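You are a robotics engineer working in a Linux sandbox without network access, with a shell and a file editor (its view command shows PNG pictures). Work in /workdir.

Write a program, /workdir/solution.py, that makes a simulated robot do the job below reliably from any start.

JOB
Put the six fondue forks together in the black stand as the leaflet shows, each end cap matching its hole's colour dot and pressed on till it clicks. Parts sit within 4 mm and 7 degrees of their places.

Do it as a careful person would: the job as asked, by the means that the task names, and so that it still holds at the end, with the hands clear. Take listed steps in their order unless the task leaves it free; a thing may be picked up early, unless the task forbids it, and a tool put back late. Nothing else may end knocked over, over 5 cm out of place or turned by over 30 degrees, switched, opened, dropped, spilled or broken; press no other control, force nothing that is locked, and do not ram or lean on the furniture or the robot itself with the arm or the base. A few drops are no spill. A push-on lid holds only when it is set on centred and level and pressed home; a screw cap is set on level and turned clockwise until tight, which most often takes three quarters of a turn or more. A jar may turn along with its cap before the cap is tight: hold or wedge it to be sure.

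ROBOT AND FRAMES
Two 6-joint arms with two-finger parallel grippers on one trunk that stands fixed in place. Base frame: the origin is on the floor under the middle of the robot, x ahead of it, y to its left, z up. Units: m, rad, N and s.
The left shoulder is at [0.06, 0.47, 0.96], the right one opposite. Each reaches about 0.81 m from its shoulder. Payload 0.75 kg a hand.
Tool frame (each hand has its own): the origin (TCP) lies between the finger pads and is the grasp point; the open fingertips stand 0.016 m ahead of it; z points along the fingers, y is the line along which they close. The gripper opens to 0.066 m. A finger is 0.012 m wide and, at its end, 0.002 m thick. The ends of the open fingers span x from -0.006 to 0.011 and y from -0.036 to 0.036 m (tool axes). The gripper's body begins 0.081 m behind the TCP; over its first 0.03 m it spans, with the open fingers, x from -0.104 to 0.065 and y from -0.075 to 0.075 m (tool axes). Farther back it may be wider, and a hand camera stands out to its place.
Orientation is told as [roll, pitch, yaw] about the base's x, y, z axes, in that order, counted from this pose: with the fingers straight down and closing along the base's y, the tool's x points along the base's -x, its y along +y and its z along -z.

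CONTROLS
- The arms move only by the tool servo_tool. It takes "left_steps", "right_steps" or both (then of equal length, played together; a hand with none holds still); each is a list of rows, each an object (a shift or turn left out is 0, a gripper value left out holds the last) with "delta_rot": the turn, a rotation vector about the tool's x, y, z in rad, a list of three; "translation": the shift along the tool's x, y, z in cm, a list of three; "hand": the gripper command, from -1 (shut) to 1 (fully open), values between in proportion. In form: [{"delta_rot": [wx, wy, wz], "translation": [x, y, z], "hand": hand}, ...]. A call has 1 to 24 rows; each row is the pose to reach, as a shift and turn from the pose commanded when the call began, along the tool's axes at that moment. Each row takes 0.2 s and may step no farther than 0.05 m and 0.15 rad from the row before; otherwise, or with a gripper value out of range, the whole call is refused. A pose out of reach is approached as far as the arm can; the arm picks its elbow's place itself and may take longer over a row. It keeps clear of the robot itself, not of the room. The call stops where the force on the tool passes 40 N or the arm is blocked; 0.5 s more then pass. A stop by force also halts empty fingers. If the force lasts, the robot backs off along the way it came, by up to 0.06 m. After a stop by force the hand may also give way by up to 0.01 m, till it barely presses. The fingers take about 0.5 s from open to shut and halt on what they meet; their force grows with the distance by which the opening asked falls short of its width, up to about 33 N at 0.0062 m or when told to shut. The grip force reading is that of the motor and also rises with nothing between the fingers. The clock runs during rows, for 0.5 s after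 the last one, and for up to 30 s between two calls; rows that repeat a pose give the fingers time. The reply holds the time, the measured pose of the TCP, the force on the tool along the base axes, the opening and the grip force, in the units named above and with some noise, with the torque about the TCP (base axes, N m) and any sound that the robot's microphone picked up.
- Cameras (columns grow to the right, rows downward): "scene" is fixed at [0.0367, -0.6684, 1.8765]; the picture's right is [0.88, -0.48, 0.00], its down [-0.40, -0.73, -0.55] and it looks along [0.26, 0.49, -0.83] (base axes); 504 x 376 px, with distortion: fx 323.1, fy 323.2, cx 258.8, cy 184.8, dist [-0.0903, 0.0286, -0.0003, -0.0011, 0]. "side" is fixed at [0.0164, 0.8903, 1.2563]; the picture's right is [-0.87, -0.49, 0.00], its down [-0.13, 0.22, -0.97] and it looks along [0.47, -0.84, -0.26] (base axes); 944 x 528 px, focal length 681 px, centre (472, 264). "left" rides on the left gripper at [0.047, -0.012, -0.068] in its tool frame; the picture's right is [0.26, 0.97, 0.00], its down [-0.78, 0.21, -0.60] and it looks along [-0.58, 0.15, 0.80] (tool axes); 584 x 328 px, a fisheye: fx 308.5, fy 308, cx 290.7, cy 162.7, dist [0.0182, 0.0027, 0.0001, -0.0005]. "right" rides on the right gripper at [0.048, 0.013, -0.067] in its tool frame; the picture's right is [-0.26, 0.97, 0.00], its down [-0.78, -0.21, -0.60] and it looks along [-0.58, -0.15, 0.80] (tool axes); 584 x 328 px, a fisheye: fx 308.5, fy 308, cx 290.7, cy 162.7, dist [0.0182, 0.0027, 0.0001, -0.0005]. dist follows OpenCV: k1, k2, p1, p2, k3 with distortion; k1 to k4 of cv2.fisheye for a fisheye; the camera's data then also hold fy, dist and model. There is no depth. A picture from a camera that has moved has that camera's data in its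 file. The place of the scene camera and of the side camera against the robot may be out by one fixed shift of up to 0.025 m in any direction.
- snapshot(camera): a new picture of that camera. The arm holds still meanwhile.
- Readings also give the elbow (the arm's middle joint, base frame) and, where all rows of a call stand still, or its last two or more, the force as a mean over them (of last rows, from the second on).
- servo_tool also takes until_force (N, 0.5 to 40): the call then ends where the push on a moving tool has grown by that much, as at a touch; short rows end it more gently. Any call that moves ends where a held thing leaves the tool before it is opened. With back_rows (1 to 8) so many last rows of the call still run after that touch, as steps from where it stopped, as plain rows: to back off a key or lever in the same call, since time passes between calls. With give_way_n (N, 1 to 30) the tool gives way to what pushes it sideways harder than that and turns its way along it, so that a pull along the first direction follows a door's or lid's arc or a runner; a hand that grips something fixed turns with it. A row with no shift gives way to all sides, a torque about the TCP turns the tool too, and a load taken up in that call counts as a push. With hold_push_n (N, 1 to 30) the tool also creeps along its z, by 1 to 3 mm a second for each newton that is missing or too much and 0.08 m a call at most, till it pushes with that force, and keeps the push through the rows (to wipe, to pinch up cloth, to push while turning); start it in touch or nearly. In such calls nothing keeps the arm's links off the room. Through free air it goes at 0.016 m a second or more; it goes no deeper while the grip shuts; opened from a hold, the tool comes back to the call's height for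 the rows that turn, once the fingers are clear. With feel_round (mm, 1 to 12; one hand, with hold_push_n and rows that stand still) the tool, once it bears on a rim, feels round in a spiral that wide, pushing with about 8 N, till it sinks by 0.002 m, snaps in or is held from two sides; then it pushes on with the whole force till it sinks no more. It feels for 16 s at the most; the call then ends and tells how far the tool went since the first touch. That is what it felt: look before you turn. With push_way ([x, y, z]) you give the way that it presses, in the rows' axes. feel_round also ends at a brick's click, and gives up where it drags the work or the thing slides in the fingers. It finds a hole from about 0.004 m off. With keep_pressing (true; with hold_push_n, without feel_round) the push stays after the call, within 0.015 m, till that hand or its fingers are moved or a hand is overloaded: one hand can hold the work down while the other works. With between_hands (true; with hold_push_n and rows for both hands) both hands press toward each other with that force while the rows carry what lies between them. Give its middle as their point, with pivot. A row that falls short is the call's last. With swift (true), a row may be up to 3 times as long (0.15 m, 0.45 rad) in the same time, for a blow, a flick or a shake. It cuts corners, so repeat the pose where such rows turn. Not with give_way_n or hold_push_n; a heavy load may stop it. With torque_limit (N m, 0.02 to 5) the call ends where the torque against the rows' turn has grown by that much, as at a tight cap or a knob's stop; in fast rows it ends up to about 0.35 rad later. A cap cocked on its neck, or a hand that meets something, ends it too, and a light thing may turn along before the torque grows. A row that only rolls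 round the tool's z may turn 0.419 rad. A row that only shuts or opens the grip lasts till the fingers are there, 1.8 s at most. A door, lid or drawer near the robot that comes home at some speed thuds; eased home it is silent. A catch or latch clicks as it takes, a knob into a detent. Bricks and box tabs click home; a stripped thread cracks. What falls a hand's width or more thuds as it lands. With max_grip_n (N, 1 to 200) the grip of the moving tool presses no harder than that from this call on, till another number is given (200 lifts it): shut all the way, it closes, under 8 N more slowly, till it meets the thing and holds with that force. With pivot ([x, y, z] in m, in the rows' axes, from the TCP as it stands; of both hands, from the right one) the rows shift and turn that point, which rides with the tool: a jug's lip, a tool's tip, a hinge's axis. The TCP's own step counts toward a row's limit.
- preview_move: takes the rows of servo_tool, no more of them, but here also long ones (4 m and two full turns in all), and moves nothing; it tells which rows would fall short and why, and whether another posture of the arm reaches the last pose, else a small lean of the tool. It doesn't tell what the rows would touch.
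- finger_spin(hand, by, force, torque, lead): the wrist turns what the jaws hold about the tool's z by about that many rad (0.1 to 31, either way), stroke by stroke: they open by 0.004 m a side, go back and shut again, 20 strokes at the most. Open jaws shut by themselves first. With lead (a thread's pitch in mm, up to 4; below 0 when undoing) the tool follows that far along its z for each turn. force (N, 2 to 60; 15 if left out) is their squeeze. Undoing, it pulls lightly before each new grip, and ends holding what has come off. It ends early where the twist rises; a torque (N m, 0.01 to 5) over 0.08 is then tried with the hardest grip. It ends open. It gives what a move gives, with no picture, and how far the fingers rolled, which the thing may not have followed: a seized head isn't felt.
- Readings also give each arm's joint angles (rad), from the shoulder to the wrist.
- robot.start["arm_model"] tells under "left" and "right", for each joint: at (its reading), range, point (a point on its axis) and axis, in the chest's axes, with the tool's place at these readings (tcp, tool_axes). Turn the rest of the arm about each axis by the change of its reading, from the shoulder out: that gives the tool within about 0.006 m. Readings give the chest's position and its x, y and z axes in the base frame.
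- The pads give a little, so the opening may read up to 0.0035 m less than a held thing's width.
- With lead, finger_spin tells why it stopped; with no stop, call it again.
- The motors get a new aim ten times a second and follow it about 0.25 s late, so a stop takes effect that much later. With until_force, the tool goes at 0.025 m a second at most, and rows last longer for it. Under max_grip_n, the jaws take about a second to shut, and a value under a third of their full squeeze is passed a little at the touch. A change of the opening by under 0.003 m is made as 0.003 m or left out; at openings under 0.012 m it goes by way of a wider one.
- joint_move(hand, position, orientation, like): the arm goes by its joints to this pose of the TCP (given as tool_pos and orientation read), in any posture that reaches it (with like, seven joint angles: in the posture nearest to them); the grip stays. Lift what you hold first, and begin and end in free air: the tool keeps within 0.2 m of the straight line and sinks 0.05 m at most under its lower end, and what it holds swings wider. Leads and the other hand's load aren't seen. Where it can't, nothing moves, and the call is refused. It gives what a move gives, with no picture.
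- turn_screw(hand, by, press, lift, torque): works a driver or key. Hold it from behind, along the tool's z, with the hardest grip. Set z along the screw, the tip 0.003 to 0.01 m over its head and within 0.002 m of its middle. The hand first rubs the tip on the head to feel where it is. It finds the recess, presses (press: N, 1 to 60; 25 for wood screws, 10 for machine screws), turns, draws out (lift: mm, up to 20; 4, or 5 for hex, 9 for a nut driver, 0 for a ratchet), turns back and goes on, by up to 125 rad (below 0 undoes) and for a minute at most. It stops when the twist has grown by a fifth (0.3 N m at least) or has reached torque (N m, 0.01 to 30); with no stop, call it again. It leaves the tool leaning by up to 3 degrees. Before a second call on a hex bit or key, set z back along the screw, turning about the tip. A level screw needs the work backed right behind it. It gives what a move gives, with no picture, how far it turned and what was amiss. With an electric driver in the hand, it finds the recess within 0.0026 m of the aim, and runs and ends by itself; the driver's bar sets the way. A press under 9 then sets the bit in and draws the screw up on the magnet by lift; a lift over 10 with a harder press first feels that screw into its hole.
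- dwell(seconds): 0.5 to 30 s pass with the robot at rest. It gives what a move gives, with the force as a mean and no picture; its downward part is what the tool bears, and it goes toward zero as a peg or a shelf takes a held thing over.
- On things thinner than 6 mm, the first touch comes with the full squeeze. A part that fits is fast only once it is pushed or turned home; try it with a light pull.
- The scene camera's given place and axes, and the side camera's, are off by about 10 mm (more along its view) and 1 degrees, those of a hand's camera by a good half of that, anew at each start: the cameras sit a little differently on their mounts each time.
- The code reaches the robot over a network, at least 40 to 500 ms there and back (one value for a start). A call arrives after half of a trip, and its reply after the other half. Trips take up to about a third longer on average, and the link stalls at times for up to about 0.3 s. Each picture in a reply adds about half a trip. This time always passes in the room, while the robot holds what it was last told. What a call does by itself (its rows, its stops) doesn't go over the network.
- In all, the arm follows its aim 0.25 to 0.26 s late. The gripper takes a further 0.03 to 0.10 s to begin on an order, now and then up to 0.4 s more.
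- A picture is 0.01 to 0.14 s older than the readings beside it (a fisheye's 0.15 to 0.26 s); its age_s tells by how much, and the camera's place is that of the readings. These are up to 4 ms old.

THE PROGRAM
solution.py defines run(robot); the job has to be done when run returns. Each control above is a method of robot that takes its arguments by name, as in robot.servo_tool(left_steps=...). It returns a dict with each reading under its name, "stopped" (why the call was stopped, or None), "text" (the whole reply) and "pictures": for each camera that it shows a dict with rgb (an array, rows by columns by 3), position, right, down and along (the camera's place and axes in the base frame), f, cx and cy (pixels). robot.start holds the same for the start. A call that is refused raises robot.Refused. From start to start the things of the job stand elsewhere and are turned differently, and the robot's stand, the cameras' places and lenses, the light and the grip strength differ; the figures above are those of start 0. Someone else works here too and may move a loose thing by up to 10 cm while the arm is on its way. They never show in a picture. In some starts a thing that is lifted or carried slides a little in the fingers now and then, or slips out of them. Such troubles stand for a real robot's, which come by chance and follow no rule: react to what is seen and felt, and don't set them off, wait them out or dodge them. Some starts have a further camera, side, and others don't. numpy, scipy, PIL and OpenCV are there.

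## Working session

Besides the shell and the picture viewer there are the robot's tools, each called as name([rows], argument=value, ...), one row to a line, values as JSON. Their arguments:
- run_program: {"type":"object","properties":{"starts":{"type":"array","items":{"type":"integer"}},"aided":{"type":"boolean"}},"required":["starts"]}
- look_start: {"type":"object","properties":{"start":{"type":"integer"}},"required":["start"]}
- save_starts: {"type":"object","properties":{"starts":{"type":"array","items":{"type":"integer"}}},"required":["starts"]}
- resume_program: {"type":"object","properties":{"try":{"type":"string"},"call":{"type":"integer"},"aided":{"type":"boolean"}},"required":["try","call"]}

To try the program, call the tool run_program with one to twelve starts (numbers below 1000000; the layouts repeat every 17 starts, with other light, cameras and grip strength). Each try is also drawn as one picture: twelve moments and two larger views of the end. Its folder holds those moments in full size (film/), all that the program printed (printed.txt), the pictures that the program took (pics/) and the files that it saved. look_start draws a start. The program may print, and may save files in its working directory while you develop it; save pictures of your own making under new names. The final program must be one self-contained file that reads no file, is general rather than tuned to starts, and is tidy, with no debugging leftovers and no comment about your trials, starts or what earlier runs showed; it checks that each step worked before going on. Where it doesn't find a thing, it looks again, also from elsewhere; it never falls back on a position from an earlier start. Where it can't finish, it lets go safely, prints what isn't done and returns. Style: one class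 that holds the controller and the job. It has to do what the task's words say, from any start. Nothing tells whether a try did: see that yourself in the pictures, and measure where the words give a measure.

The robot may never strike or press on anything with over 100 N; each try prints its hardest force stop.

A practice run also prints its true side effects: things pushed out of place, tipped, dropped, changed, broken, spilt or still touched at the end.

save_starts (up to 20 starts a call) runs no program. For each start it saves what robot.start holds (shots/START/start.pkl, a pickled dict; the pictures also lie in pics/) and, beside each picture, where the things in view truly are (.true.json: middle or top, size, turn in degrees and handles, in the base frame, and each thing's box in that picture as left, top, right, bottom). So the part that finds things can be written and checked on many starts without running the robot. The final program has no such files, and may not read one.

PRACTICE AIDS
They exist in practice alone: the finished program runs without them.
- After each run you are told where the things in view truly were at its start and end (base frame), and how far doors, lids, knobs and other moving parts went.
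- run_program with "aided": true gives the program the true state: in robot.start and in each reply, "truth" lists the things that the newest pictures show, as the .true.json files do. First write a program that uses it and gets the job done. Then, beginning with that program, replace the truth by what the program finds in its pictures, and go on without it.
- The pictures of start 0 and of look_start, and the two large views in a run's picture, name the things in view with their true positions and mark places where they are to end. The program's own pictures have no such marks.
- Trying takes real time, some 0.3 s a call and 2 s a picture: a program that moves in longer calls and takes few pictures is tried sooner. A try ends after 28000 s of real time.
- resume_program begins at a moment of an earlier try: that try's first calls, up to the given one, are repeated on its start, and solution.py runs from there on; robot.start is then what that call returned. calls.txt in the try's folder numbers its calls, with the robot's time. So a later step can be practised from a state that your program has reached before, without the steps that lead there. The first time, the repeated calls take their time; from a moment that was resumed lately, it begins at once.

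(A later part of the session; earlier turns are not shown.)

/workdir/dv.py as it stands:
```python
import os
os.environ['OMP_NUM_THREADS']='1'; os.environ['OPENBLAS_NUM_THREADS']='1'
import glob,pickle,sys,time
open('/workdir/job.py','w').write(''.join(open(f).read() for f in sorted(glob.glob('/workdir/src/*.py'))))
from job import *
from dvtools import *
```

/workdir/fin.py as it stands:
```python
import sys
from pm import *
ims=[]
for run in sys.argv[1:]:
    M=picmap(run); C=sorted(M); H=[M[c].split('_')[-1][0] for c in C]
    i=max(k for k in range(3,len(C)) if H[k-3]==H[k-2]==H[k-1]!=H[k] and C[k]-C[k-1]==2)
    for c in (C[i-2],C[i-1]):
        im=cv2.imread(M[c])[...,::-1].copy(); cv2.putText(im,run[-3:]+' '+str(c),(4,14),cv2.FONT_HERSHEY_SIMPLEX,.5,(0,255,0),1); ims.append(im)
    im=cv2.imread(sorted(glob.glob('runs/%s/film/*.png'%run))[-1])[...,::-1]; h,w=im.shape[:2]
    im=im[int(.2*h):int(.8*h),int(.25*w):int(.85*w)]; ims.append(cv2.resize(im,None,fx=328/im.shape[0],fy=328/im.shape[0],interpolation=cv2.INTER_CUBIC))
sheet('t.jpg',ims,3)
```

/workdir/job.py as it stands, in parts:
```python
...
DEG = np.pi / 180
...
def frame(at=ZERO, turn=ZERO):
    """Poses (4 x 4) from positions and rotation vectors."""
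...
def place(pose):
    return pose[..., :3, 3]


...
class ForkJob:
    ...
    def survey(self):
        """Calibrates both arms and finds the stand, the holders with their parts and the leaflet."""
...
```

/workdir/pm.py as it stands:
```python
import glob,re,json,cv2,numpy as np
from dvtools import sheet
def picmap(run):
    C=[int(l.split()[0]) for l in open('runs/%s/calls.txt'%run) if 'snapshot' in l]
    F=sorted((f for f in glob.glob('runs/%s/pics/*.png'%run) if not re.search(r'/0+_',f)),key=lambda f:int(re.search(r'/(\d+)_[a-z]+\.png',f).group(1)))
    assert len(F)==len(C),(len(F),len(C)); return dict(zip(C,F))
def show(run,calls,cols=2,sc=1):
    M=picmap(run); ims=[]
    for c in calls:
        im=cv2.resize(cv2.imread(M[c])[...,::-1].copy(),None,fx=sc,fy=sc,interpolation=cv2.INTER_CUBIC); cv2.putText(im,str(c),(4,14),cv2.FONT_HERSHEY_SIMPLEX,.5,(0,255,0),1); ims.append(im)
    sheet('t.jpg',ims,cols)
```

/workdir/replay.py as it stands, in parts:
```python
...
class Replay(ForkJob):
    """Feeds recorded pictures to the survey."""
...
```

View /workdir/t.jpg

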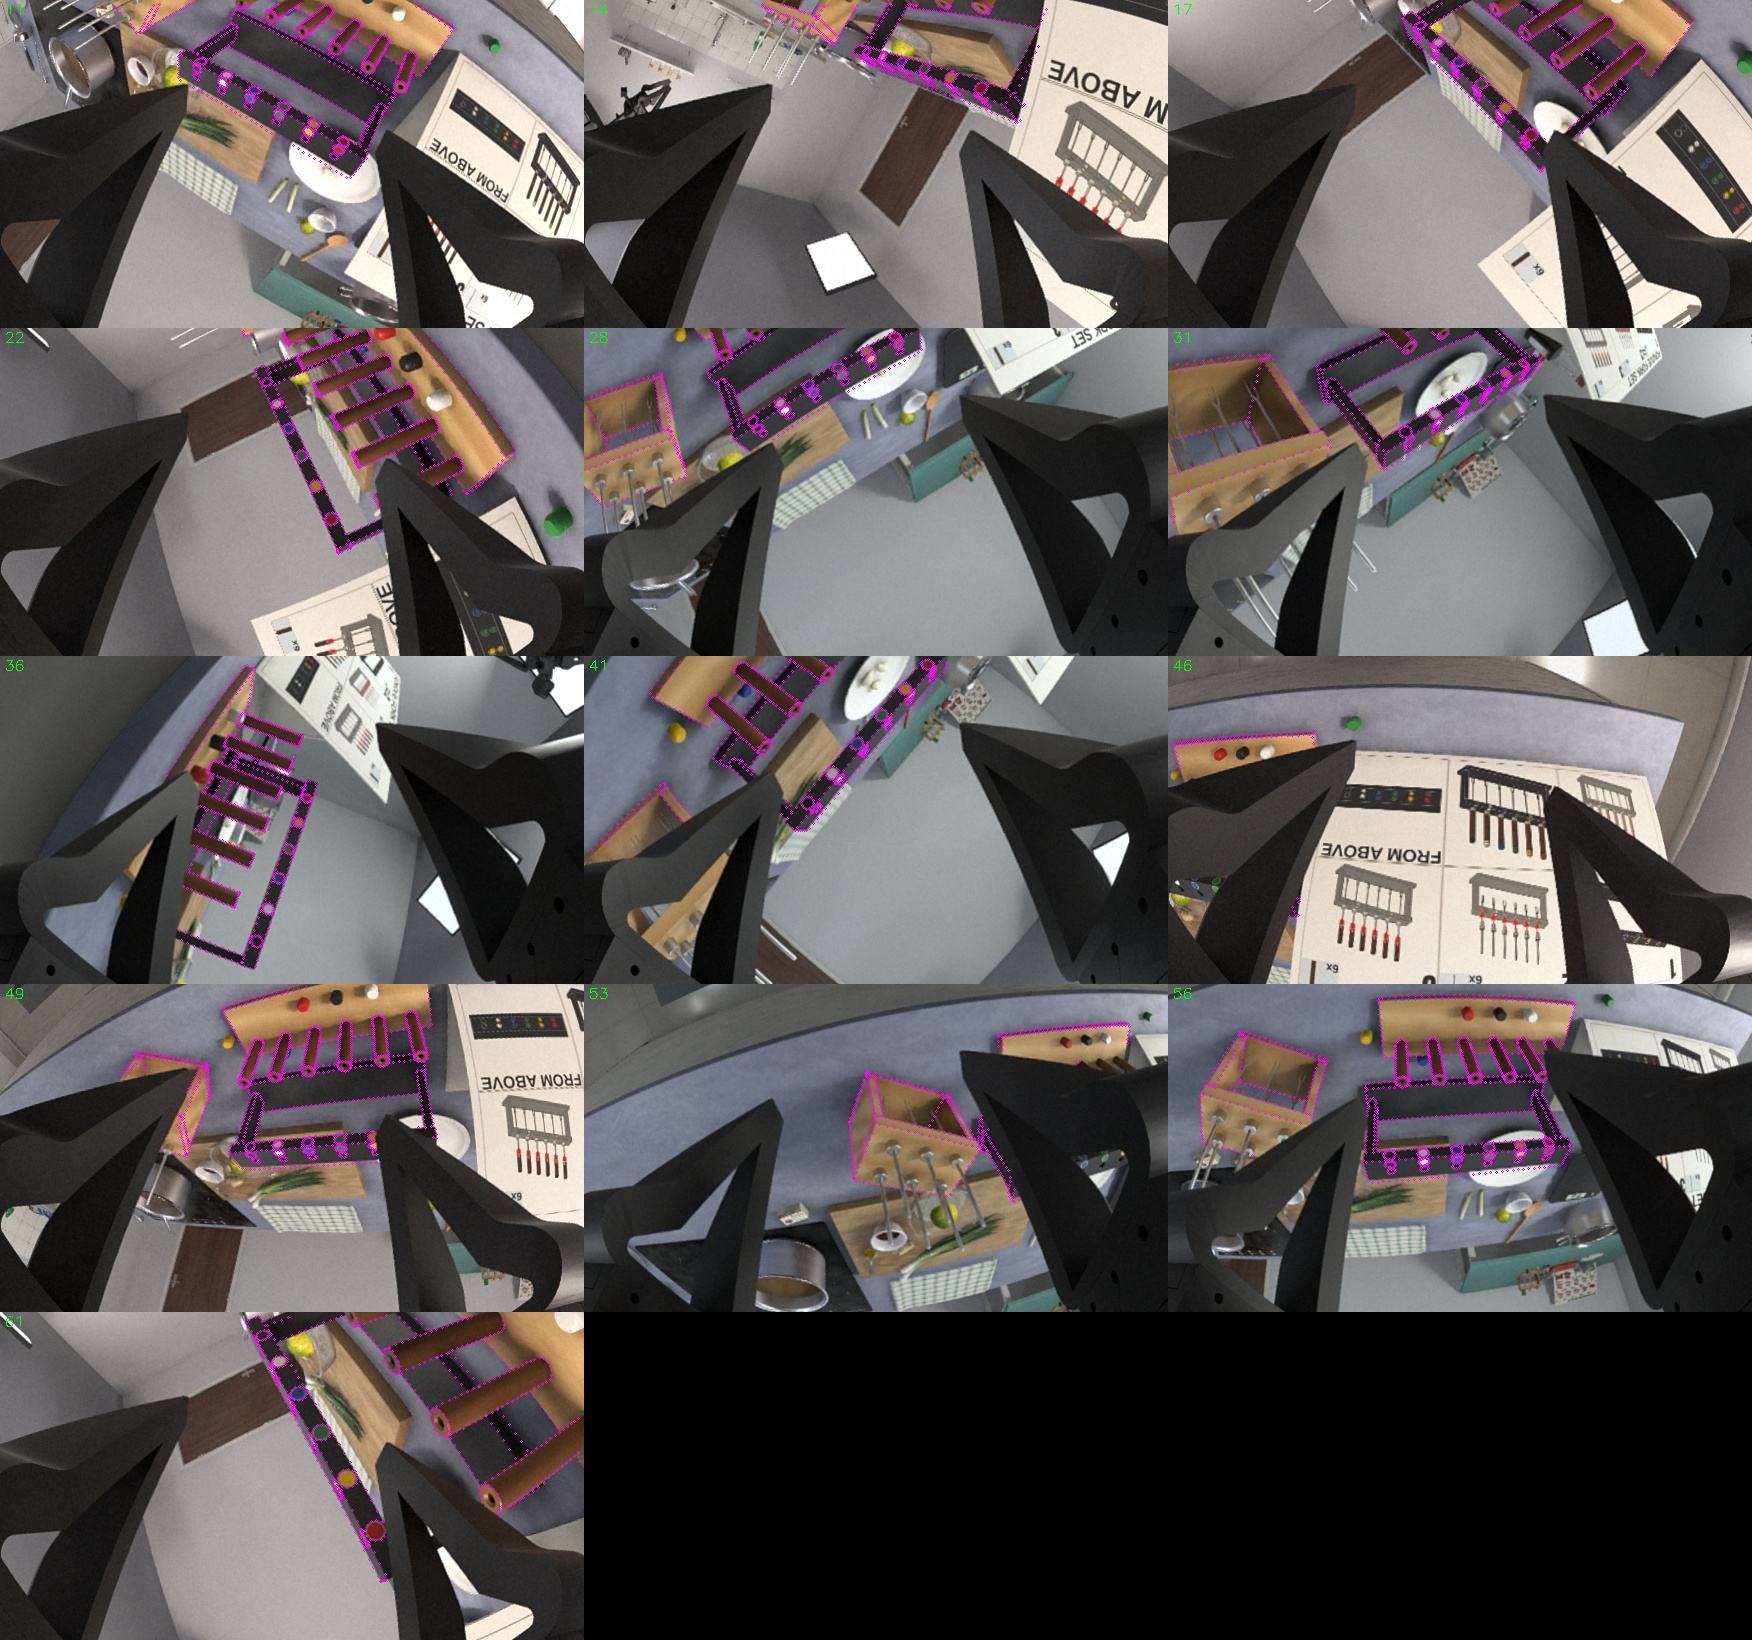

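```bash
cd /workdir && cat src/a_geometry.py src/b_shapes.py
```

```text
"""Puts six fondue forks together in their stand: stems, then handles, then end caps.

Things are found by fitting their outlines to the edges in the hand cameras' pictures.
The arms are calibrated on the stand. While one hand holds a part over its place, the
other hand's camera measures what is left of the offset.
"""
from itertools import product
from types import SimpleNamespace as Record

import cv2
import numpy as np
from numpy.linalg import inv, norm
from scipy.optimize import least_squares
from scipy.spatial import ConvexHull
from scipy.spatial.transform import Rotation

MM = 0.001
DEG = np.pi / 180
X, Y, Z = np.eye(3)
ZERO = np.zeros(3)


# ---------------------------------------------------------------- poses

def frame(at=ZERO, turn=ZERO):
    """Poses (4 x 4) from positions and rotation vectors."""
    at, turn = np.broadcast_arrays(np.asarray(at, float), np.asarray(turn, float))
    pose = np.tile(np.eye(4), at.shape[:-1] + (1, 1))
    matrices = Rotation.from_rotvec(turn.reshape(-1, 3).copy()).as_matrix()
    pose[..., :3, :3] = matrices.reshape(at.shape + (3,))
    pose[..., :3, 3] = at
    return pose


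def turned(axis, angle):
    return frame(turn=np.multiply.outer(angle, axis))


def twist(pose):
    """Position and rotation vector of one pose."""
    return np.r_[pose[:3, 3], Rotation.from_matrix(pose[:3, :3]).as_rotvec()]


def place(pose):
    return pose[..., :3, 3]


def carry(pose, points):
    """Points given in a pose's axes, told in the axes in which the pose is given."""
    if np.ndim(points) == 1:
        return pose[..., :3, :3] @ points + place(pose)
    return points @ np.swapaxes(pose[..., :3, :3], -1, -2) + place(pose)[..., None, :]


def unit(vectors):
    return vectors / (norm(vectors, axis=-1, keepdims=True) + 1e-12)


def swing(start, end):
    """The shortest rotation vector from one direction to another."""
    axis = np.cross(start, end)
    return unit(axis + 1e-9 * X) * np.arctan2(norm(axis), start @ end)


def about(point, turn=ZERO, shift=ZERO):
    """The motion that turns about a point and then shifts."""
    return frame(point + shift, turn) @ frame(-point)


# ---------------------------------------------------------------- arms

HANDS = ("left", "right")
OTHER = {"left": "right", "right": "left"}
SHOULDER = {"left": (0.06, 0.47, 0.96), "right": (0.06, -0.47, 0.96)}
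READING_SIGN = {"left": np.array([-1, 1, 1, -1, 1, -1]), "right": np.ones(6)}
UPPER_ARM, ELBOW_CRANK, FOREARM, HAND = 0.30585, 0.1958, 0.3, 0.1997
CHAIN = ((Z, ZERO), (Y, ZERO),
         (Y, UPPER_ARM * (np.sin(ELBOW_CRANK) * X + np.cos(ELBOW_CRANK) * Z)),
         (Z, FOREARM * Z), (Y, ZERO), (Z, HAND * Z))
JOINT_LOW = np.array([-2.9, -1.7, ELBOW_CRANK + 0.36, -2.9, 0.16, -2.9])
JOINT_HIGH = np.array([2.9, 1.17, 2.9, 2.9, 2.1, 2.9])
JOINT_FRICTION = np.array([5.5, 10, 9, 3, 2.5, 6]) * 1e-3
JOINT_SAG = np.array([0, 30, 33, 90, 45, 0]) * 1e-3
SHOULDER_SAG = 20e-3
JOINT_STIFFNESS = np.array([85, 235, 260, 62, 92, 20])
FINGERS_DOWN = turned(Y, np.pi)
FULL_OPENING = 0.066


def links(hand, joints):
    """The pose after each joint; the last one is the tool's."""
    pose, poses = frame(SHOULDER[hand]), []
    for index, (axis, ahead) in enumerate(CHAIN):
        pose = pose @ frame(ahead, joints[..., index, None] * axis)
        poses.append(pose)
    return poses


def tool_pose(hand, joints):
    return links(hand, joints)[-1]


def joints_for(hand, pose):
    """Joint angles for tool poses; out of reach, the elbow comes out straight."""
    x, y, z = np.moveaxis(carry(pose, -HAND * Z) - SHOULDER[hand], -1, 0)
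    cosine = (x * x + y * y + z * z - UPPER_ARM ** 2 - FOREARM ** 2) / (2 * UPPER_ARM * FOREARM)
    bend = np.arccos(np.clip(cosine, -1, 1))
    pitch = np.arctan2(np.hypot(x, y), z) - np.arctan2(FOREARM * np.sin(bend),
                                                       UPPER_ARM + FOREARM * np.cos(bend))
    yaw = np.arctan2(y, x)
    wrist = turned(Y, -pitch - bend) @ turned(Z, -yaw) @ pose
    return np.stack([yaw, pitch - ELBOW_CRANK, bend + ELBOW_CRANK,
                     np.arctan2(wrist[..., 1, 2], wrist[..., 0, 2]),
                     np.arccos(np.clip(wrist[..., 2, 2], -1, 1)),
                     np.arctan2(wrist[..., 2, 1], -wrist[..., 2, 0])], -1)


def levers(hand, joints, point):
    """How a point that rides with the tool moves with each joint (6 x 3)."""
    return np.array([np.cross(pose[:3, :3] @ axis, point - place(pose))
                     for pose, (axis, _) in zip(links(hand, joints), CHAIN)])


def sag(hand, joints):
    """How far each joint must be aimed past its place to bear the arm's weight."""
    poses = links(hand, joints)
    lift = JOINT_SAG * levers(hand, joints, carry(poses[-1], -HAND / 2 * Z))[:, 2]
    lift[1] += SHOULDER_SAG * levers(hand, joints, place(poses[2]))[1, 2]
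    return lift


# ---------------------------------------------------------------- shapes (sizes in mm)
# An outline row holds a point, the line's direction there, the normals of the two faces
# that meet in it and, for the flank of a body round the z axis, its signed radius and taper.

def line(start, end, face_a=ZERO, face_b=ZERO, step=6):
    start, end = np.array(start, float), np.array(end, float)
    count = max(2, round(norm(end - start) / step))
    points = start + np.outer((np.arange(count) + 0.5) / count, end - start)
    rest = np.r_[unit(end - start), face_a, face_b, 0, 0]
    return Record(outline=np.c_[points * MM, np.tile(rest, (count, 1))])


def flanks(low, high, radius, taper=0, step=4):
    rows = line(low * Z, high * Z, step=step).outline
    rows[:, 12], rows[:, 13] = radius * MM - taper * (rows[:, 2] - low * MM), taper
    return Record(outline=np.r_[rows, rows * np.where(np.arange(14) == 12, -1, 1)])


def ring(centre, radius, axis=Z, rim=False, count=12):
    angle = np.arange(count) * 2 * np.pi / count
    radial = np.outer(np.cos(angle), X) + np.outer(np.sin(angle), np.cross(axis, X))
    face = np.tile(axis, (count, 1))
    return Record(outline=np.c_[(np.array(centre) + radius * radial) * MM, np.cross(axis, radial),
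                                face, radial if rim else face, np.zeros((count, 2))])


def hull(points):
    """A convex body that hides what is behind it."""
    points = np.array(points, float) * MM
    return Record(hulls=[np.unique(ConvexHull(points).equations.round(6), axis=0)])


def prism(centre, size, rounding=0):
    """A box, with its upright edges rounded, that the arms keep clear of."""
    return Record(prisms=[np.r_[centre, np.array(size) / 2, rounding] * MM])


def shape(*pieces):
    outlines = [piece.outline for piece in pieces if hasattr(piece, "outline")]
    return Record(outline=np.vstack([np.zeros((0, 14))] + outlines),
                  hulls=sum((getattr(piece, "hulls", []) for piece in pieces), []),
                  prisms=sum((getattr(piece, "prisms", []) for piece in pieces), []))


def corners(centre, size):
    return np.array(list(product((-0.5, 0.5), repeat=3))) * size + centre


def box(centre, size, step=8):
    half, edges = np.array(size) / 2, []
    for (along, a, b), i, j in product(((X, Y, Z), (Y, Z, X), (Z, X, Y)), (-1, 1), (-1, 1)):
        middle = centre + half * (i * a + j * b)
        edges.append(line(middle - half * along, middle + half * along, i * a, j * b, step=step))
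    return shape(*edges, hull(corners(centre, size)), prism(centre, size))


def rod(low, high, radius, step=4):
    octagon = ring(ZERO, radius, count=8).outline[:, :3] / MM
    return shape(flanks(low, high, radius, step=step), hull(np.r_[octagon + low * Z, octagon + high * Z]),
                 prism((low + high) / 2 * Z, (2 * radius, 2 * radius, high - low), radius))


COUNTER_TOP = 0.9
PITCH = 42
ROW = (np.arange(6) - 2.5) * PITCH
STAND_HOLES = np.array([(x, 0, 140) for x in ROW])
STAND_DOTS = STAND_HOLES - 14.7 * Y
STAND_FRONT_DOTS = STAND_HOLES - 22.8 * Y - 8.2 * Z
RACK_HOLES = np.array([(x, y, 130.3) for x in (-40, 0, 40) for y in (-21, 21)])
BOARD_SPOTS = np.array([(x, 22.5, 12) for x in ROW])

STAND = shape(box((0, 0, 7), (279.6, 68.2, 14)), box((0, 0, 132.3), (276, 45.5, 15.4)),
              *(box((x, 0, 69.3), (10.8, 28, 110.6)) for x in (-131.7, 131.7)),
              *(ring(hole, 5.2, count=8) for hole in STAND_HOLES),
              *(ring(dot, 7) for dot in STAND_DOTS),
              *(ring(dot, 7, -Y) for dot in STAND_FRONT_DOTS))
RACK = shape(box((0, 0, 3.5), (131.6, 83.5, 7)), box((0, 0, 122.2), (131.6, 83.5, 16.2)),
             *(box((x, 0, 60.5), (10.5, 83.5, 107)) for x in (-60.55, 60.55)))
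BOARD = shape(box((0, 0, 6), (259.6, 84.2, 12)), *(prism(spot + 9 * Z, (4, 4, 18), 2) for spot in BOARD_SPOTS))
LEAFLET_LEAN = -30 * DEG
LEAFLET_CORNERS = [(0, 0, 0), (0, 0, 308), (-424, 0, 308), (-424, 0, 0)]
LEAFLET = shape(*(line(LEAFLET_CORNERS[i - 1], LEAFLET_CORNERS[i], step=12) for i in range(4)),
                hull(corners((-212, 2, 154), (424, 3, 308))), prism((-212, 30, 154), (430, 66, 314)))
STEM = shape(rod(11.3, 103, 2.1), rod(0, 11.3, 7.45, 3), rod(-18, 0, 3.5), rod(-95, -18, 1.5),
             ring(11.3 * Z, 7.45, Z, True), ring(ZERO, 7.45, -Z, True),
             line(103 * Z - X, 103 * Z + X), prism(-106 * Z, (7, 7, 22), 3.5))
HANDLE = shape(rod(0, 82, 7.3), ring(82 * Z, 7.3, Z, True, 16), ring(ZERO, 7.3, -Z, True, 16))
CAP = shape(rod(0, 13, 7.4, 2.2), flanks(13, 16, 7.4, 0.6, 1), ring(16 * Z, 5.6, Z, True, 16),
            ring(ZERO, 7.4, -Z, True, 16), ring(ZERO, 3.6, -Z, count=8), prism(14.5 * Z, (14, 14, 3), 7))


# One finger, in the tool's axes, with y counted outward from the pad.
FINGER = shape(
    line((9, -0.1, 14.7), (-1.5, -0.2, 14.7), step=1.5),
    *(line(start, end, step=3) for start, end in (
        ((9, -0.1, 14.7), (10.15, 1.13, 4.7)), ((10.15, 1.13, 4.7), (17.63, 5.48, -35.3)),
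        ((-1.5, -0.2, 14.7), (-5.14, 0.82, 4.8)), ((-5.14, 0.82, 4.8), (-19.94, 4.86, -37.3)),
        ((8.2, 1.9, 14.7), (17.21, 21.39, -30.3)), ((1.91, 1.82, -3.2), (9.79, 5.81, -43.3)),
        ((1.91, 1.82, -3.2), (-10.62, 5.28, -37.3)))),
    hull([(x, y, 15.2) for x in (-2, 9.5) for y in (-0.3, 2.4)]
         + [(x, y, -43) for x in (-23, 19.7) for y in (5.6, 27.5)]),
    hull([(x, y, z) for x, z in ((-23, -41), (19, -37), (29, -45), (32, -57), (24, -78), (-23, -78))
          for y in (6, 33)]))
GRIPPER = shape(hull(corners((0, 0, -93), (44, 150, 26))), hull(corners((0, 0, -170), (64, 64, 130))),
                hull(corners((-65, 0, -110), (80, 44, 44))))
# The hand camera's housing and bracket, in the camera's axes.
CAMERA = shape(hull(np.r_[corners((0, 0, -11), (24, 24, 20)), corners((0, 38, -12), (12, 4, 12))]))
# Balls (x, y, z, radius) that stand in for the hand when room is checked.
FINGER_BALLS = MM * np.array(
    [(x, 1 + 0.27 * back, 15 - back, 1.2 + 0.16 * back) for back in (1, 6, 12, 20, 30, 42)
     for x in np.linspace(-0.7 - 0.24 * back, 8.2 + 0.06 * back, 3)]
    + [(x, 20, z, 19) for x in (-6, 17) for z in (-50, -68)])
GRIPPER_BALLS = MM * np.array(
    [(0, y, -93, 26) for y in (-54, -20, 20, 54)] + [(47, y, -84, 20) for y in (-10, 10)]
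    + [(-80, 0, -108, 32), (-45, 0, -118, 22), (0, 0, -130, 42), (0, 0, -165, 45), (0, 0, -200, 48)])
FOREARM_BALLS = MM * np.array([(0, 0, z, 48) for z in range(0, 300, 50)])

# The counter, the cooking things at its back and the robot's trunk; then the room still unexplored.
KITCHEN = shape(prism((500, 0, 450), (2000, 3000, 900)), prism((830, 0, 950), (400, 3000, 140)),
                prism((650, -950, 950), (600, 800, 200)), prism((-320, 0, 1400), (500, 500, 1000)))
UNEXPLORED = shape(prism((860, 0, 1050), (1000, 1800, 360)), prism((800, 0, 950), (1050, 1800, 200)))
JUICER = shape(prism((0, 0, 44), (136, 136, 88), 68), prism((25, -100, 32), (80, 80, 64), 40),
               prism((112, 0, 11), (304, 430, 22)))
LIME_HEIGHT = 62 * MM
CAP_LEVEL = shape(prism((760, 0, 900), (1000, 1800, 58)))


PAD = np.array([3.5, 0, 8.5]) * MM
UNDERSIDE, UNDERSIDE_SLOPE = np.array([11.5, 0, -2]) * MM, 10.6 * DEG
STAND_OFF = 45 * MM
HOVER = 15 * MM
TIGHT = 0.06
# For each measurement of a held part: the directions, from the line of sight, in which to feel for its place.
HOPS = ((), (0, 180), (90, 270), (0, 180), (45, 225), (135, 315))
YAWS = turned(Z, np.arange(0, 360, 6) * DEG)


def grip(along, steepest=75, back=0, aside=0, play=15, worth=1):
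    """A way to hold a part: tool poses in the part's axes, by tilt and by turn about its axis.
    The pads lie this far along the axis, drawn back and aside, and open by play more than its width."""
    tilts = turned(Y, (90 + np.arange(0, steepest + 1, 7.5)) * DEG)[:, None]
    poses = frame(along * MM * Z) @ YAWS @ tilts @ frame(-PAD - (aside * X + back * Z) * MM)
    return Record(poses=poses, play=play * MM, worth=worth)


# How each kind of part is handled. seat: where it ends, along the stem from the stand's top;
# end, middle: its leading end and its middle along its own axis; depth: how far it goes on
# or in; bite: from how far on it counts as entered; play: how far off centre it may start;
# width: its thickness where it is held; lift: how far it is first raised; turns: directions
# tried for it lying; stops: places on the board where it may be stood for a while;
# swatch: points at which its colour is read.
PARTS = {
    "stem": Record(shape=STEM, seat=0, end=-117 * MM, middle=-7 * MM, depth=117 * MM, bite=5 * MM,
                   play=1 * MM, width=4.2 * MM, lift=130 * MM, turns=72,
                   grips=[grip(50), grip(70), grip(88), grip(40, back=4, worth=0.25)]),
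    "handle": Record(shape=HANDLE, seat=11.3 * MM, end=0, middle=41 * MM, depth=91.7 * MM, bite=5 * MM,
                     play=0.6 * MM, width=15 * MM, lift=35 * MM, turns=36, stops=BOARD_SPOTS - 14 * Y,
                     swatch=np.vstack([corners(z * Z, (6, 6, 10)) for z in (20, 41, 62)]),
                     grips=[grip(45), grip(60), grip(72), grip(50, back=4, worth=0.25)]),
    "cap": Record(shape=CAP, seat=94.3 * MM, end=0, middle=8 * MM, depth=8.7 * MM, bite=3 * MM,
                  play=0.6 * MM, width=15 * MM, lift=18 * MM, turns=24, stops=BOARD_SPOTS - 38 * Y,
                  swatch=corners(8 * Z, (6, 6, 6)),
                  grips=[grip(9, 135), grip(11.5, 135), grip(8, 135, back=4, play=11, worth=0.25),
                         *(grip(11.5, 135, 3, aside, 9, 0.15) for aside in (-2, 2))]),
}


def stances(kind):
    """How a part may rest over a point of a level top: upright first, then lying."""
    yaws = np.arange(PARTS[kind].turns) * 2 * np.pi / PARTS[kind].turns
    lying = frame(7.3 * MM * Z, np.outer(yaws, Z)) @ turned(Y, np.pi / 2) @ frame(-PARTS[kind].middle * Z)
    return lying if kind == "stem" else np.r_[[frame()], lying]


def middle_of(part):
    return carry(part.pose, PARTS[part.kind].middle * Z)


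def is_fallen(part):
    return part.pose[2, 2] < 0.99


def is_low(part):
    return middle_of(part)[2] < COUNTER_TOP + 35 * MM


def distance_to(thing, points, within=0.075):
    """Signed distance from points to a thing's prisms; 1 for points well away from it."""
    prisms, local = np.array(thing.shape.prisms), carry(inv(thing.pose), points)
    near = ((local > (prisms[:, :3] - prisms[:, 3:6]).min(0) - within)
            & (local < (prisms[:, :3] + prisms[:, 3:6]).max(0) + within)).all(-1)
    (x, y, z), nearest, result = local[near].T, 1.0, np.ones(near.shape)
    for cx, cy, cz, hx, hy, hz, rounding in prisms if near.any() else ():
        a, b, c = abs(x - cx) - hx + rounding, abs(y - cy) - hy + rounding, abs(z - cz) - hz
        for other, less in ((b, rounding), (c, 0)):
            outside = np.sqrt(np.maximum(a, 0) ** 2 + np.maximum(other, 0) ** 2)
            a = outside + np.minimum(np.maximum(a, other), 0) - less
        nearest = np.minimum(nearest, a)
    result[near] = nearest
    return result
```

```bash
cd /workdir && cat > t51.py <<'EOF'
from replay import *
j=Replay('045_start150')
for k in range(2):
    j.C=sorted(j.M)
    if k: j.arms['left'].offset+=0.2; j.stand.pose=frame(0.12*Y)@j.stand.pose
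    j.survey()
    print(len(j.things),[(t.kind,(place(t.pose)[:2]*1000).round()) for t in j.things if t.kind in('stand','board','rack','leaflet','juicer')],j.arms['left'].offset/DEG)
EOF
python3 t51.py && cp job.py solution.py && cp job.py keep/job_v046.py && cp -r src keep/src_v046 && diff keep/job_v042.py solution.py
```

```text
19 [('stand', array([507., 114.])), ('board', array([384., 104.])), ('rack', array([ 401., -183.])), ('leaflet', array([367., 283.])), ('juicer', array([ 625., -125.]))] [ 0.99  0.05  0.32 -0.91  0.25  1.18]
19 [('stand', array([507., 114.])), ('board', array([384., 104.])), ('rack', array([ 401., -183.])), ('leaflet', array([367., 283.])), ('juicer', array([ 625., -125.]))] [ 0.99  0.05  0.31 -0.91  0.25  1.18]
339c339
<     return Record(name=name, rgb=picture["rgb"], fields={}, own_hand=[], other_hand=[],
---
>     return Record(name=name, rgb=picture["rgb"], fields={}, own_hand=[], other_hand=[], agrees=False,
648c648
<         self.failures = (RuntimeError, robot.Refused)
---
>         self.failures = (RuntimeError, ValueError, cv2.error, robot.Refused)
994c994,995
<         """Fits the joint offsets of both arms and the stand's pose to registered views."""
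---
>         """Fits the joint offsets of both arms and the stand's pose to registered views,
>         and marks the views that agree with the result."""
1636,1637d1636
<         part.quality = agreement(views + [own], [part], self.things)
<         return own
```

run_program(starts=[151,152,153,154,155,156])

```text
start 151: the program ran to its end; ended at 1967 s after 838 calls; force stops 0; side effects: none; picture: runs/047_start151/film.png
truly, at the start (base frame, m): fork stand middle [0.503, -0.012, 0.97], turned -90.0 degrees; fork stem middle [0.424, -0.234, 1.023], turned -120.0 degrees; fork handle middle [0.397, 0.115, 0.953], turned -90.0 degrees; fork stem middle [0.46, -0.254, 1.023], turned -120.0 degrees; fork handle middle [0.397, 0.073, 0.953], turned -90.0 degrees; fork stem middle [0.404, -0.268, 1.023], turned -120.0 degrees; fork handle middle [0.397, 0.031, 0.953], turned -90.0 degrees; fork stem middle [0.44, -0.289, 1.023], turned -120.0 degrees; fork handle middle [0.397, -0.011, 0.953], turned -90.0 degrees; fork stem middle [0.384, -0.303, 1.023], turned -120.0 degrees; fork handle middle [0.397, -0.053, 0.953], turned -90.0 degrees; fork stem middle [0.42, -0.324, 1.023], turned -120.0 degrees; fork handle middle [0.397, -0.095, 0.953], turned -90.0 degrees; end cap middle [0.351, -0.011, 0.92], turned -90.0 degrees; end cap middle [0.385, -0.14, 0.908], turned -109.0 degrees; end cap middle [0.321, 0.194, 0.908], turned -165.0 degrees
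truly, at the end (base frame, m): fork stand middle [0.503, -0.012, 0.97], turned -90.0 degrees; fork stem middle [0.503, -0.117, 1.033], turned -69.0 degrees; fork handle middle [0.504, 0.009, 1.093], turned -84.0 degrees; fork stem middle [0.503, -0.075, 1.033], turned -72.0 degrees; fork handle middle [0.503, 0.05, 1.093], turned -75.0 degrees; fork stem middle [0.503, 0.05, 1.033], turned -53.0 degrees; fork handle middle [0.503, 0.092, 1.093], turned -68.0 degrees; fork stem middle [0.503, -0.034, 1.033], turned -78.0 degrees; fork handle middle [0.504, -0.117, 1.093], turned -63.0 degrees; fork stem middle [0.504, 0.093, 1.033], turned -39.0 degrees; fork handle middle [0.504, -0.075, 1.093], turned -81.0 degrees; fork stem middle [0.503, 0.009, 1.033], turned -58.0 degrees; fork handle middle [0.503, -0.033, 1.093], turned -70.0 degrees; end cap middle [0.504, 0.093, 1.143], turned -133.0 degrees; end cap middle [0.503, 0.05, 1.143], turned -32.0 degrees; end cap middle [0.503, 0.009, 1.143], turned 122.0 degrees
All six forks are together and every cap has clicked.

start 152: the program ran to its end; ended at 1523 s after 737 calls; force stops 0; side effects: none; picture: runs/047_start152/film.png
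truly, at the start (base frame, m): fork stand middle [0.499, 0.066, 0.97], turned -103.0 degrees; fork stem middle [0.433, -0.144, 1.023], turned -95.0 degrees; fork handle middle [0.394, 0.186, 0.953], turned -90.0 degrees; fork stem middle [0.475, -0.148, 1.023], turned -95.0 degrees; fork handle middle [0.395, 0.144, 0.953], turned -90.0 degrees; fork stem middle [0.43, -0.184, 1.023], turned -95.0 degrees; fork handle middle [0.395, 0.102, 0.953], turned -90.0 degrees; fork stem middle [0.472, -0.188, 1.023], turned -95.0 degrees; fork handle middle [0.395, 0.06, 0.953], turned -90.0 degrees; fork stem middle [0.426, -0.224, 1.023], turned -95.0 degrees; fork handle middle [0.396, 0.018, 0.953], turned -90.0 degrees; fork stem middle [0.468, -0.228, 1.023], turned -95.0 degrees; fork handle middle [0.396, -0.024, 0.953], turned -90.0 degrees; end cap middle [0.349, 0.06, 0.92], turned -90.0 degrees; end cap middle [0.35, -0.024, 0.92], turned -90.0 degrees; end cap middle [0.303, 0.153, 0.908], turned 41.0 degrees
truly, at the end (base frame, m): fork stand middle [0.499, 0.066, 0.97], turned -103.0 degrees; fork stem middle [0.523, 0.168, 1.033], turned -51.0 degrees; fork handle middle [0.524, 0.169, 1.093], turned -69.0 degrees; fork stem middle [0.514, 0.127, 1.033], turned -54.0 degrees; fork handle middle [0.494, 0.045, 1.093], turned -92.0 degrees; fork stem middle [0.494, 0.045, 1.033], turned -43.0 degrees; fork handle middle [0.505, 0.086, 1.093], turned -85.0 degrees; fork stem middle [0.476, -0.036, 1.033], turned -63.0 degrees; fork handle middle [0.514, 0.127, 1.093], turned -21.0 degrees; fork stem middle [0.504, 0.086, 1.033], turned -37.0 degrees; fork handle middle [0.485, 0.004, 1.093], turned -42.0 degrees; fork stem middle [0.485, 0.004, 1.033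], turned -56.0 degrees; fork handle middle [0.476, -0.036, 1.093], turned -54.0 degrees; end cap middle [0.523, 0.168, 1.143], turned -89.0 degrees; end cap middle [0.514, 0.127, 1.143], turned -93.0 degrees; end cap middle [0.504, 0.086, 1.143], turned -77.0 degrees
All six forks are together and every cap has clicked.

start 153: the program ran to its end; ended at 1495 s after 742 calls; force stops 0; side effects: none; picture: runs/047_start153/film.png
truly, at the start (base frame, m): fork stand middle [0.505, -0.01, 0.97], turned -90.0 degrees; fork stem middle [0.406, -0.243, 1.023], turned -66.0 degrees; fork handle middle [0.386, 0.118, 0.953], turned -87.0 degrees; fork stem middle [0.445, -0.226, 1.023], turned -66.0 degrees; fork handle middle [0.388, 0.076, 0.953], turned -87.0 degrees; fork stem middle [0.423, -0.279, 1.023], turned -66.0 degrees; fork handle middle [0.39, 0.034, 0.953], turned -87.0 degrees; fork stem middle [0.461, -0.262, 1.023], turned -66.0 degrees; fork handle middle [0.392, -0.008, 0.953], turned -87.0 degrees; fork stem middle [0.439, -0.316, 1.023], turned -66.0 degrees; fork handle middle [0.394, -0.05, 0.953], turned -87.0 degrees; fork stem middle [0.478, -0.298, 1.023], turned -66.0 degrees; fork handle middle [0.396, -0.092, 0.953], turned -87.0 degrees; end cap middle [0.346, -0.01, 0.92], turned -87.0 degrees; end cap middle [0.351, -0.094, 0.92], turned -87.0 degrees; end cap middle [0.319, 0.186, 0.908], turned -13.0 degrees
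truly, at the end (base frame, m): fork stand middle [0.505, -0.01, 0.97], turned -90.0 degrees; fork stem middle [0.505, 0.095, 1.033], turned 1.0 degrees; fork handle middle [0.505, 0.095, 1.093], turned -65.0 degrees; fork stem middle [0.505, -0.073, 1.033], turned -32.0 degrees; fork handle middle [0.504, 0.053, 1.093], turned -63.0 degrees; fork stem middle [0.505, 0.053, 1.033], turned -15.0 degrees; fork handle middle [0.504, 0.011, 1.093], turned -72.0 degrees; fork stem middle [0.505, -0.115, 1.033], turned -89.0 degrees; fork handle middle [0.506, -0.115, 1.093], turned -62.0 degrees; fork stem middle [0.505, 0.011, 1.033], turned -16.0 degrees; fork handle middle [0.506, -0.073, 1.093], turned -82.0 degrees; fork stem middle [0.505, -0.031, 1.033], turned -71.0 degrees; fork handle middle [0.505, -0.031, 1.093], turned -72.0 degrees; end cap middle [0.505, 0.095, 1.143], turned -93.0 degrees; end cap middle [0.505, 0.053, 1.143], turned -64.0 degrees; end cap middle [0.505, 0.011, 1.143], turned -74.0 degrees
All six forks are together and every cap has clicked.

start 154: the program ran to its end; ended at 1846 s after 888 calls; force stops 0; side effects: none; picture: runs/047_start154/film.png
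truly, at the start (base frame, m): fork stand middle [0.485, 0.093, 0.97], turned -97.0 degrees; fork stem middle [0.449, -0.153, 1.023], turned -114.0 degrees; fork handle middle [0.366, 0.203, 0.953], turned -91.0 degrees; fork stem middle [0.487, -0.169, 1.023], turned -114.0 degrees; fork handle middle [0.365, 0.161, 0.953], turned -91.0 degrees; fork stem middle [0.433, -0.189, 1.023], turned -114.0 degrees; fork handle middle [0.364, 0.119, 0.953], turned -91.0 degrees; fork stem middle [0.471, -0.206, 1.023], turned -114.0 degrees; fork handle middle [0.363, 0.077, 0.953], turned -91.0 degrees; fork stem middle [0.417, -0.226, 1.023], turned -114.0 degrees; fork handle middle [0.362, 0.035, 0.953], turned -91.0 degrees; fork stem middle [0.455, -0.243, 1.023], turned -114.0 degrees; fork handle middle [0.361, -0.007, 0.953], turned -91.0 degrees; end cap middle [0.317, 0.078, 0.92], turned -91.0 degrees; end cap middle [0.315, -0.006, 0.92], turned -91.0 degrees; end cap middle [0.319, 0.254, 0.908], turned 29.0 degrees
truly, at the end (base frame, m): fork stand middle [0.485, 0.093, 0.97], turned -97.0 degrees; fork stem middle [0.493, 0.156, 1.033], turned -74.0 degrees; fork handle middle [0.483, 0.071, 1.093], turned -44.0 degrees; fork stem middle [0.483, 0.072, 1.033], turned -65.0 degrees; fork handle middle [0.478, 0.03, 1.093], turned -80.0 degrees; fork stem middle [0.487, 0.113, 1.033], turned -50.0 degrees; fork handle middle [0.487, 0.113, 1.093], turned -39.0 degrees; fork stem middle [0.497, 0.197, 1.033], turned -54.0 degrees; fork handle middle [0.493, 0.155, 1.093], turned 7.0 degrees; fork stem middle [0.473, -0.011, 1.033], turned -68.0 degrees; fork handle middle [0.497, 0.196, 1.093], turned -30.0 degrees; fork stem middle [0.478, 0.03,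 1.033], turned -91.0 degrees; fork handle middle [0.473, -0.011, 1.093], turned -50.0 degrees; end cap middle [0.497, 0.197, 1.143], turned -148.0 degrees; end cap middle [0.493, 0.156, 1.143], turned -102.0 degrees; end cap middle [0.487, 0.113, 1.143], turned -7.0 degrees
All six forks are together and every cap has clicked.

start 155: the program ran to its end; ended at 1948 s after 932 calls; force stops 0; side effects: none; picture: runs/047_start155/film.png
truly, at the start (base frame, m): fork stand middle [0.555, 0.14, 0.97], turned -90.0 degrees; fork stem middle [0.444, -0.059, 1.023], turned -93.0 degrees; fork handle middle [0.425, 0.255, 0.953], turned -92.0 degrees; fork stem middle [0.486, -0.062, 1.023], turned -93.0 degrees; fork handle middle [0.424, 0.213, 0.953], turned -92.0 degrees; fork stem middle [0.442, -0.099, 1.023], turned -93.0 degrees; fork handle middle [0.423, 0.171, 0.953], turned -92.0 degrees; fork stem middle [0.484, -0.101, 1.023], turned -93.0 degrees; fork handle middle [0.422, 0.129, 0.953], turned -92.0 degrees; fork stem middle [0.44, -0.139, 1.023], turned -93.0 degrees; fork handle middle [0.42, 0.087, 0.953], turned -92.0 degrees; fork stem middle [0.482, -0.141, 1.023], turned -93.0 degrees; fork handle middle [0.419, 0.045, 0.953], turned -92.0 degrees; end cap middle [0.495, 0.132, 0.908], turned -119.0 degrees; end cap middle [0.373, 0.046, 0.92], turned -92.0 degrees; end cap middle [0.408, 0.31, 0.908], turned 180.0 degrees
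truly, at the end (base frame, m): fork stand middle [0.555, 0.14, 0.97], turned -90.0 degrees; fork stem middle [0.555, 0.077, 1.033], turned -26.0 degrees; fork handle middle [0.556, 0.034, 1.093], turned -54.0 degrees; fork stem middle [0.555, 0.161, 1.033], turned -85.0 degrees; fork handle middle [0.554, 0.077, 1.093], turned -38.0 degrees; fork stem middle [0.555, 0.119, 1.033], turned -82.0 degrees; fork handle middle [0.555, 0.118, 1.093], turned -34.0 degrees; fork stem middle [0.555, 0.245, 1.033], turned -29.0 degrees; fork handle middle [0.556, 0.161, 1.093], turned -18.0 degrees; fork stem middle [0.555, 0.203, 1.033], turned -62.0 degrees; fork handle middle [0.556, 0.202, 1.093], turned -13.0 degrees; fork stem middle [0.555, 0.035, 1.033], turned -36.0 degrees; fork handle middle [0.556, 0.244, 1.093], turned -31.0 degrees; end cap middle [0.555, 0.245, 1.143], turned -143.0 degrees; end cap middle [0.555, 0.203, 1.143], turned -121.0 degrees; end cap middle [0.555, 0.161, 1.143], turned 61.0 degrees
All six forks are together and every cap has clicked.

start 156: the program ran to its end; ended at 1548 s after 777 calls; force stops 0; side effects: none; picture: runs/047_start156/film.png
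truly, at the start (base frame, m): fork stand middle [0.505, 0.04, 0.97], turned -90.0 degrees; fork stem middle [0.377, -0.142, 1.023], turned -104.0 degrees; fork handle middle [0.373, 0.17, 0.953], turned -86.0 degrees; fork stem middle [0.418, -0.152, 1.023], turned -104.0 degrees; fork handle middle [0.375, 0.128, 0.953], turned -86.0 degrees; fork stem middle [0.367, -0.181, 1.023], turned -104.0 degrees; fork handle middle [0.378, 0.086, 0.953], turned -86.0 degrees; fork stem middle [0.408, -0.191, 1.023], turned -104.0 degrees; fork handle middle [0.381, 0.044, 0.953], turned -86.0 degrees; fork stem middle [0.357, -0.22, 1.023], turned -104.0 degrees; fork handle middle [0.383, 0.002, 0.953], turned -86.0 degrees; fork stem middle [0.398, -0.23, 1.023], turned -104.0 degrees; fork handle middle [0.386, -0.04, 0.953], turned -86.0 degrees; end cap middle [0.335, 0.041, 0.92], turned -86.0 degrees; end cap middle [0.331, -0.03, 0.92], turned 7.0 degrees; end cap middle [0.336, 0.253, 0.908], turned 66.0 degrees
truly, at the end (base frame, m): fork stand middle [0.505, 0.04, 0.97], turned -90.0 degrees; fork stem middle [0.505, -0.064, 1.033], turned -49.0 degrees; fork handle middle [0.505, 0.018, 1.093], turned -85.0 degrees; fork stem middle [0.505, 0.145, 1.033], turned -44.0 degrees; fork handle middle [0.505, 0.061, 1.093], turned -81.0 degrees; fork stem middle [0.505, 0.061, 1.033], turned -49.0 degrees; fork handle middle [0.506, 0.103, 1.093], turned -76.0 degrees; fork stem middle [0.505, 0.103, 1.033], turned -175.0 degrees; fork handle middle [0.505, 0.144, 1.093], turned -30.0 degrees; fork stem middle [0.505, -0.023, 1.033], turned -64.0 degrees; fork handle middle [0.505, -0.064, 1.093], turned -59.0 degrees; fork stem middle [0.505, 0.019, 1.033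], turned -87.0 degrees; fork handle middle [0.505, -0.023, 1.093], turned -67.0 degrees; end cap middle [0.505, 0.145, 1.143], turned -108.0 degrees; end cap middle [0.505, 0.103, 1.143], turned -10.0 degrees; end cap middle [0.505, 0.061, 1.143], turned -10.0 degrees
All six forks are together and every cap has clicked.
```

```bash
cd /workdir && cmp solution.py keep/job_v046.py && python3 fin.py 047_start15{1,2,3,4,5,6}
```

```text
(no output)
```

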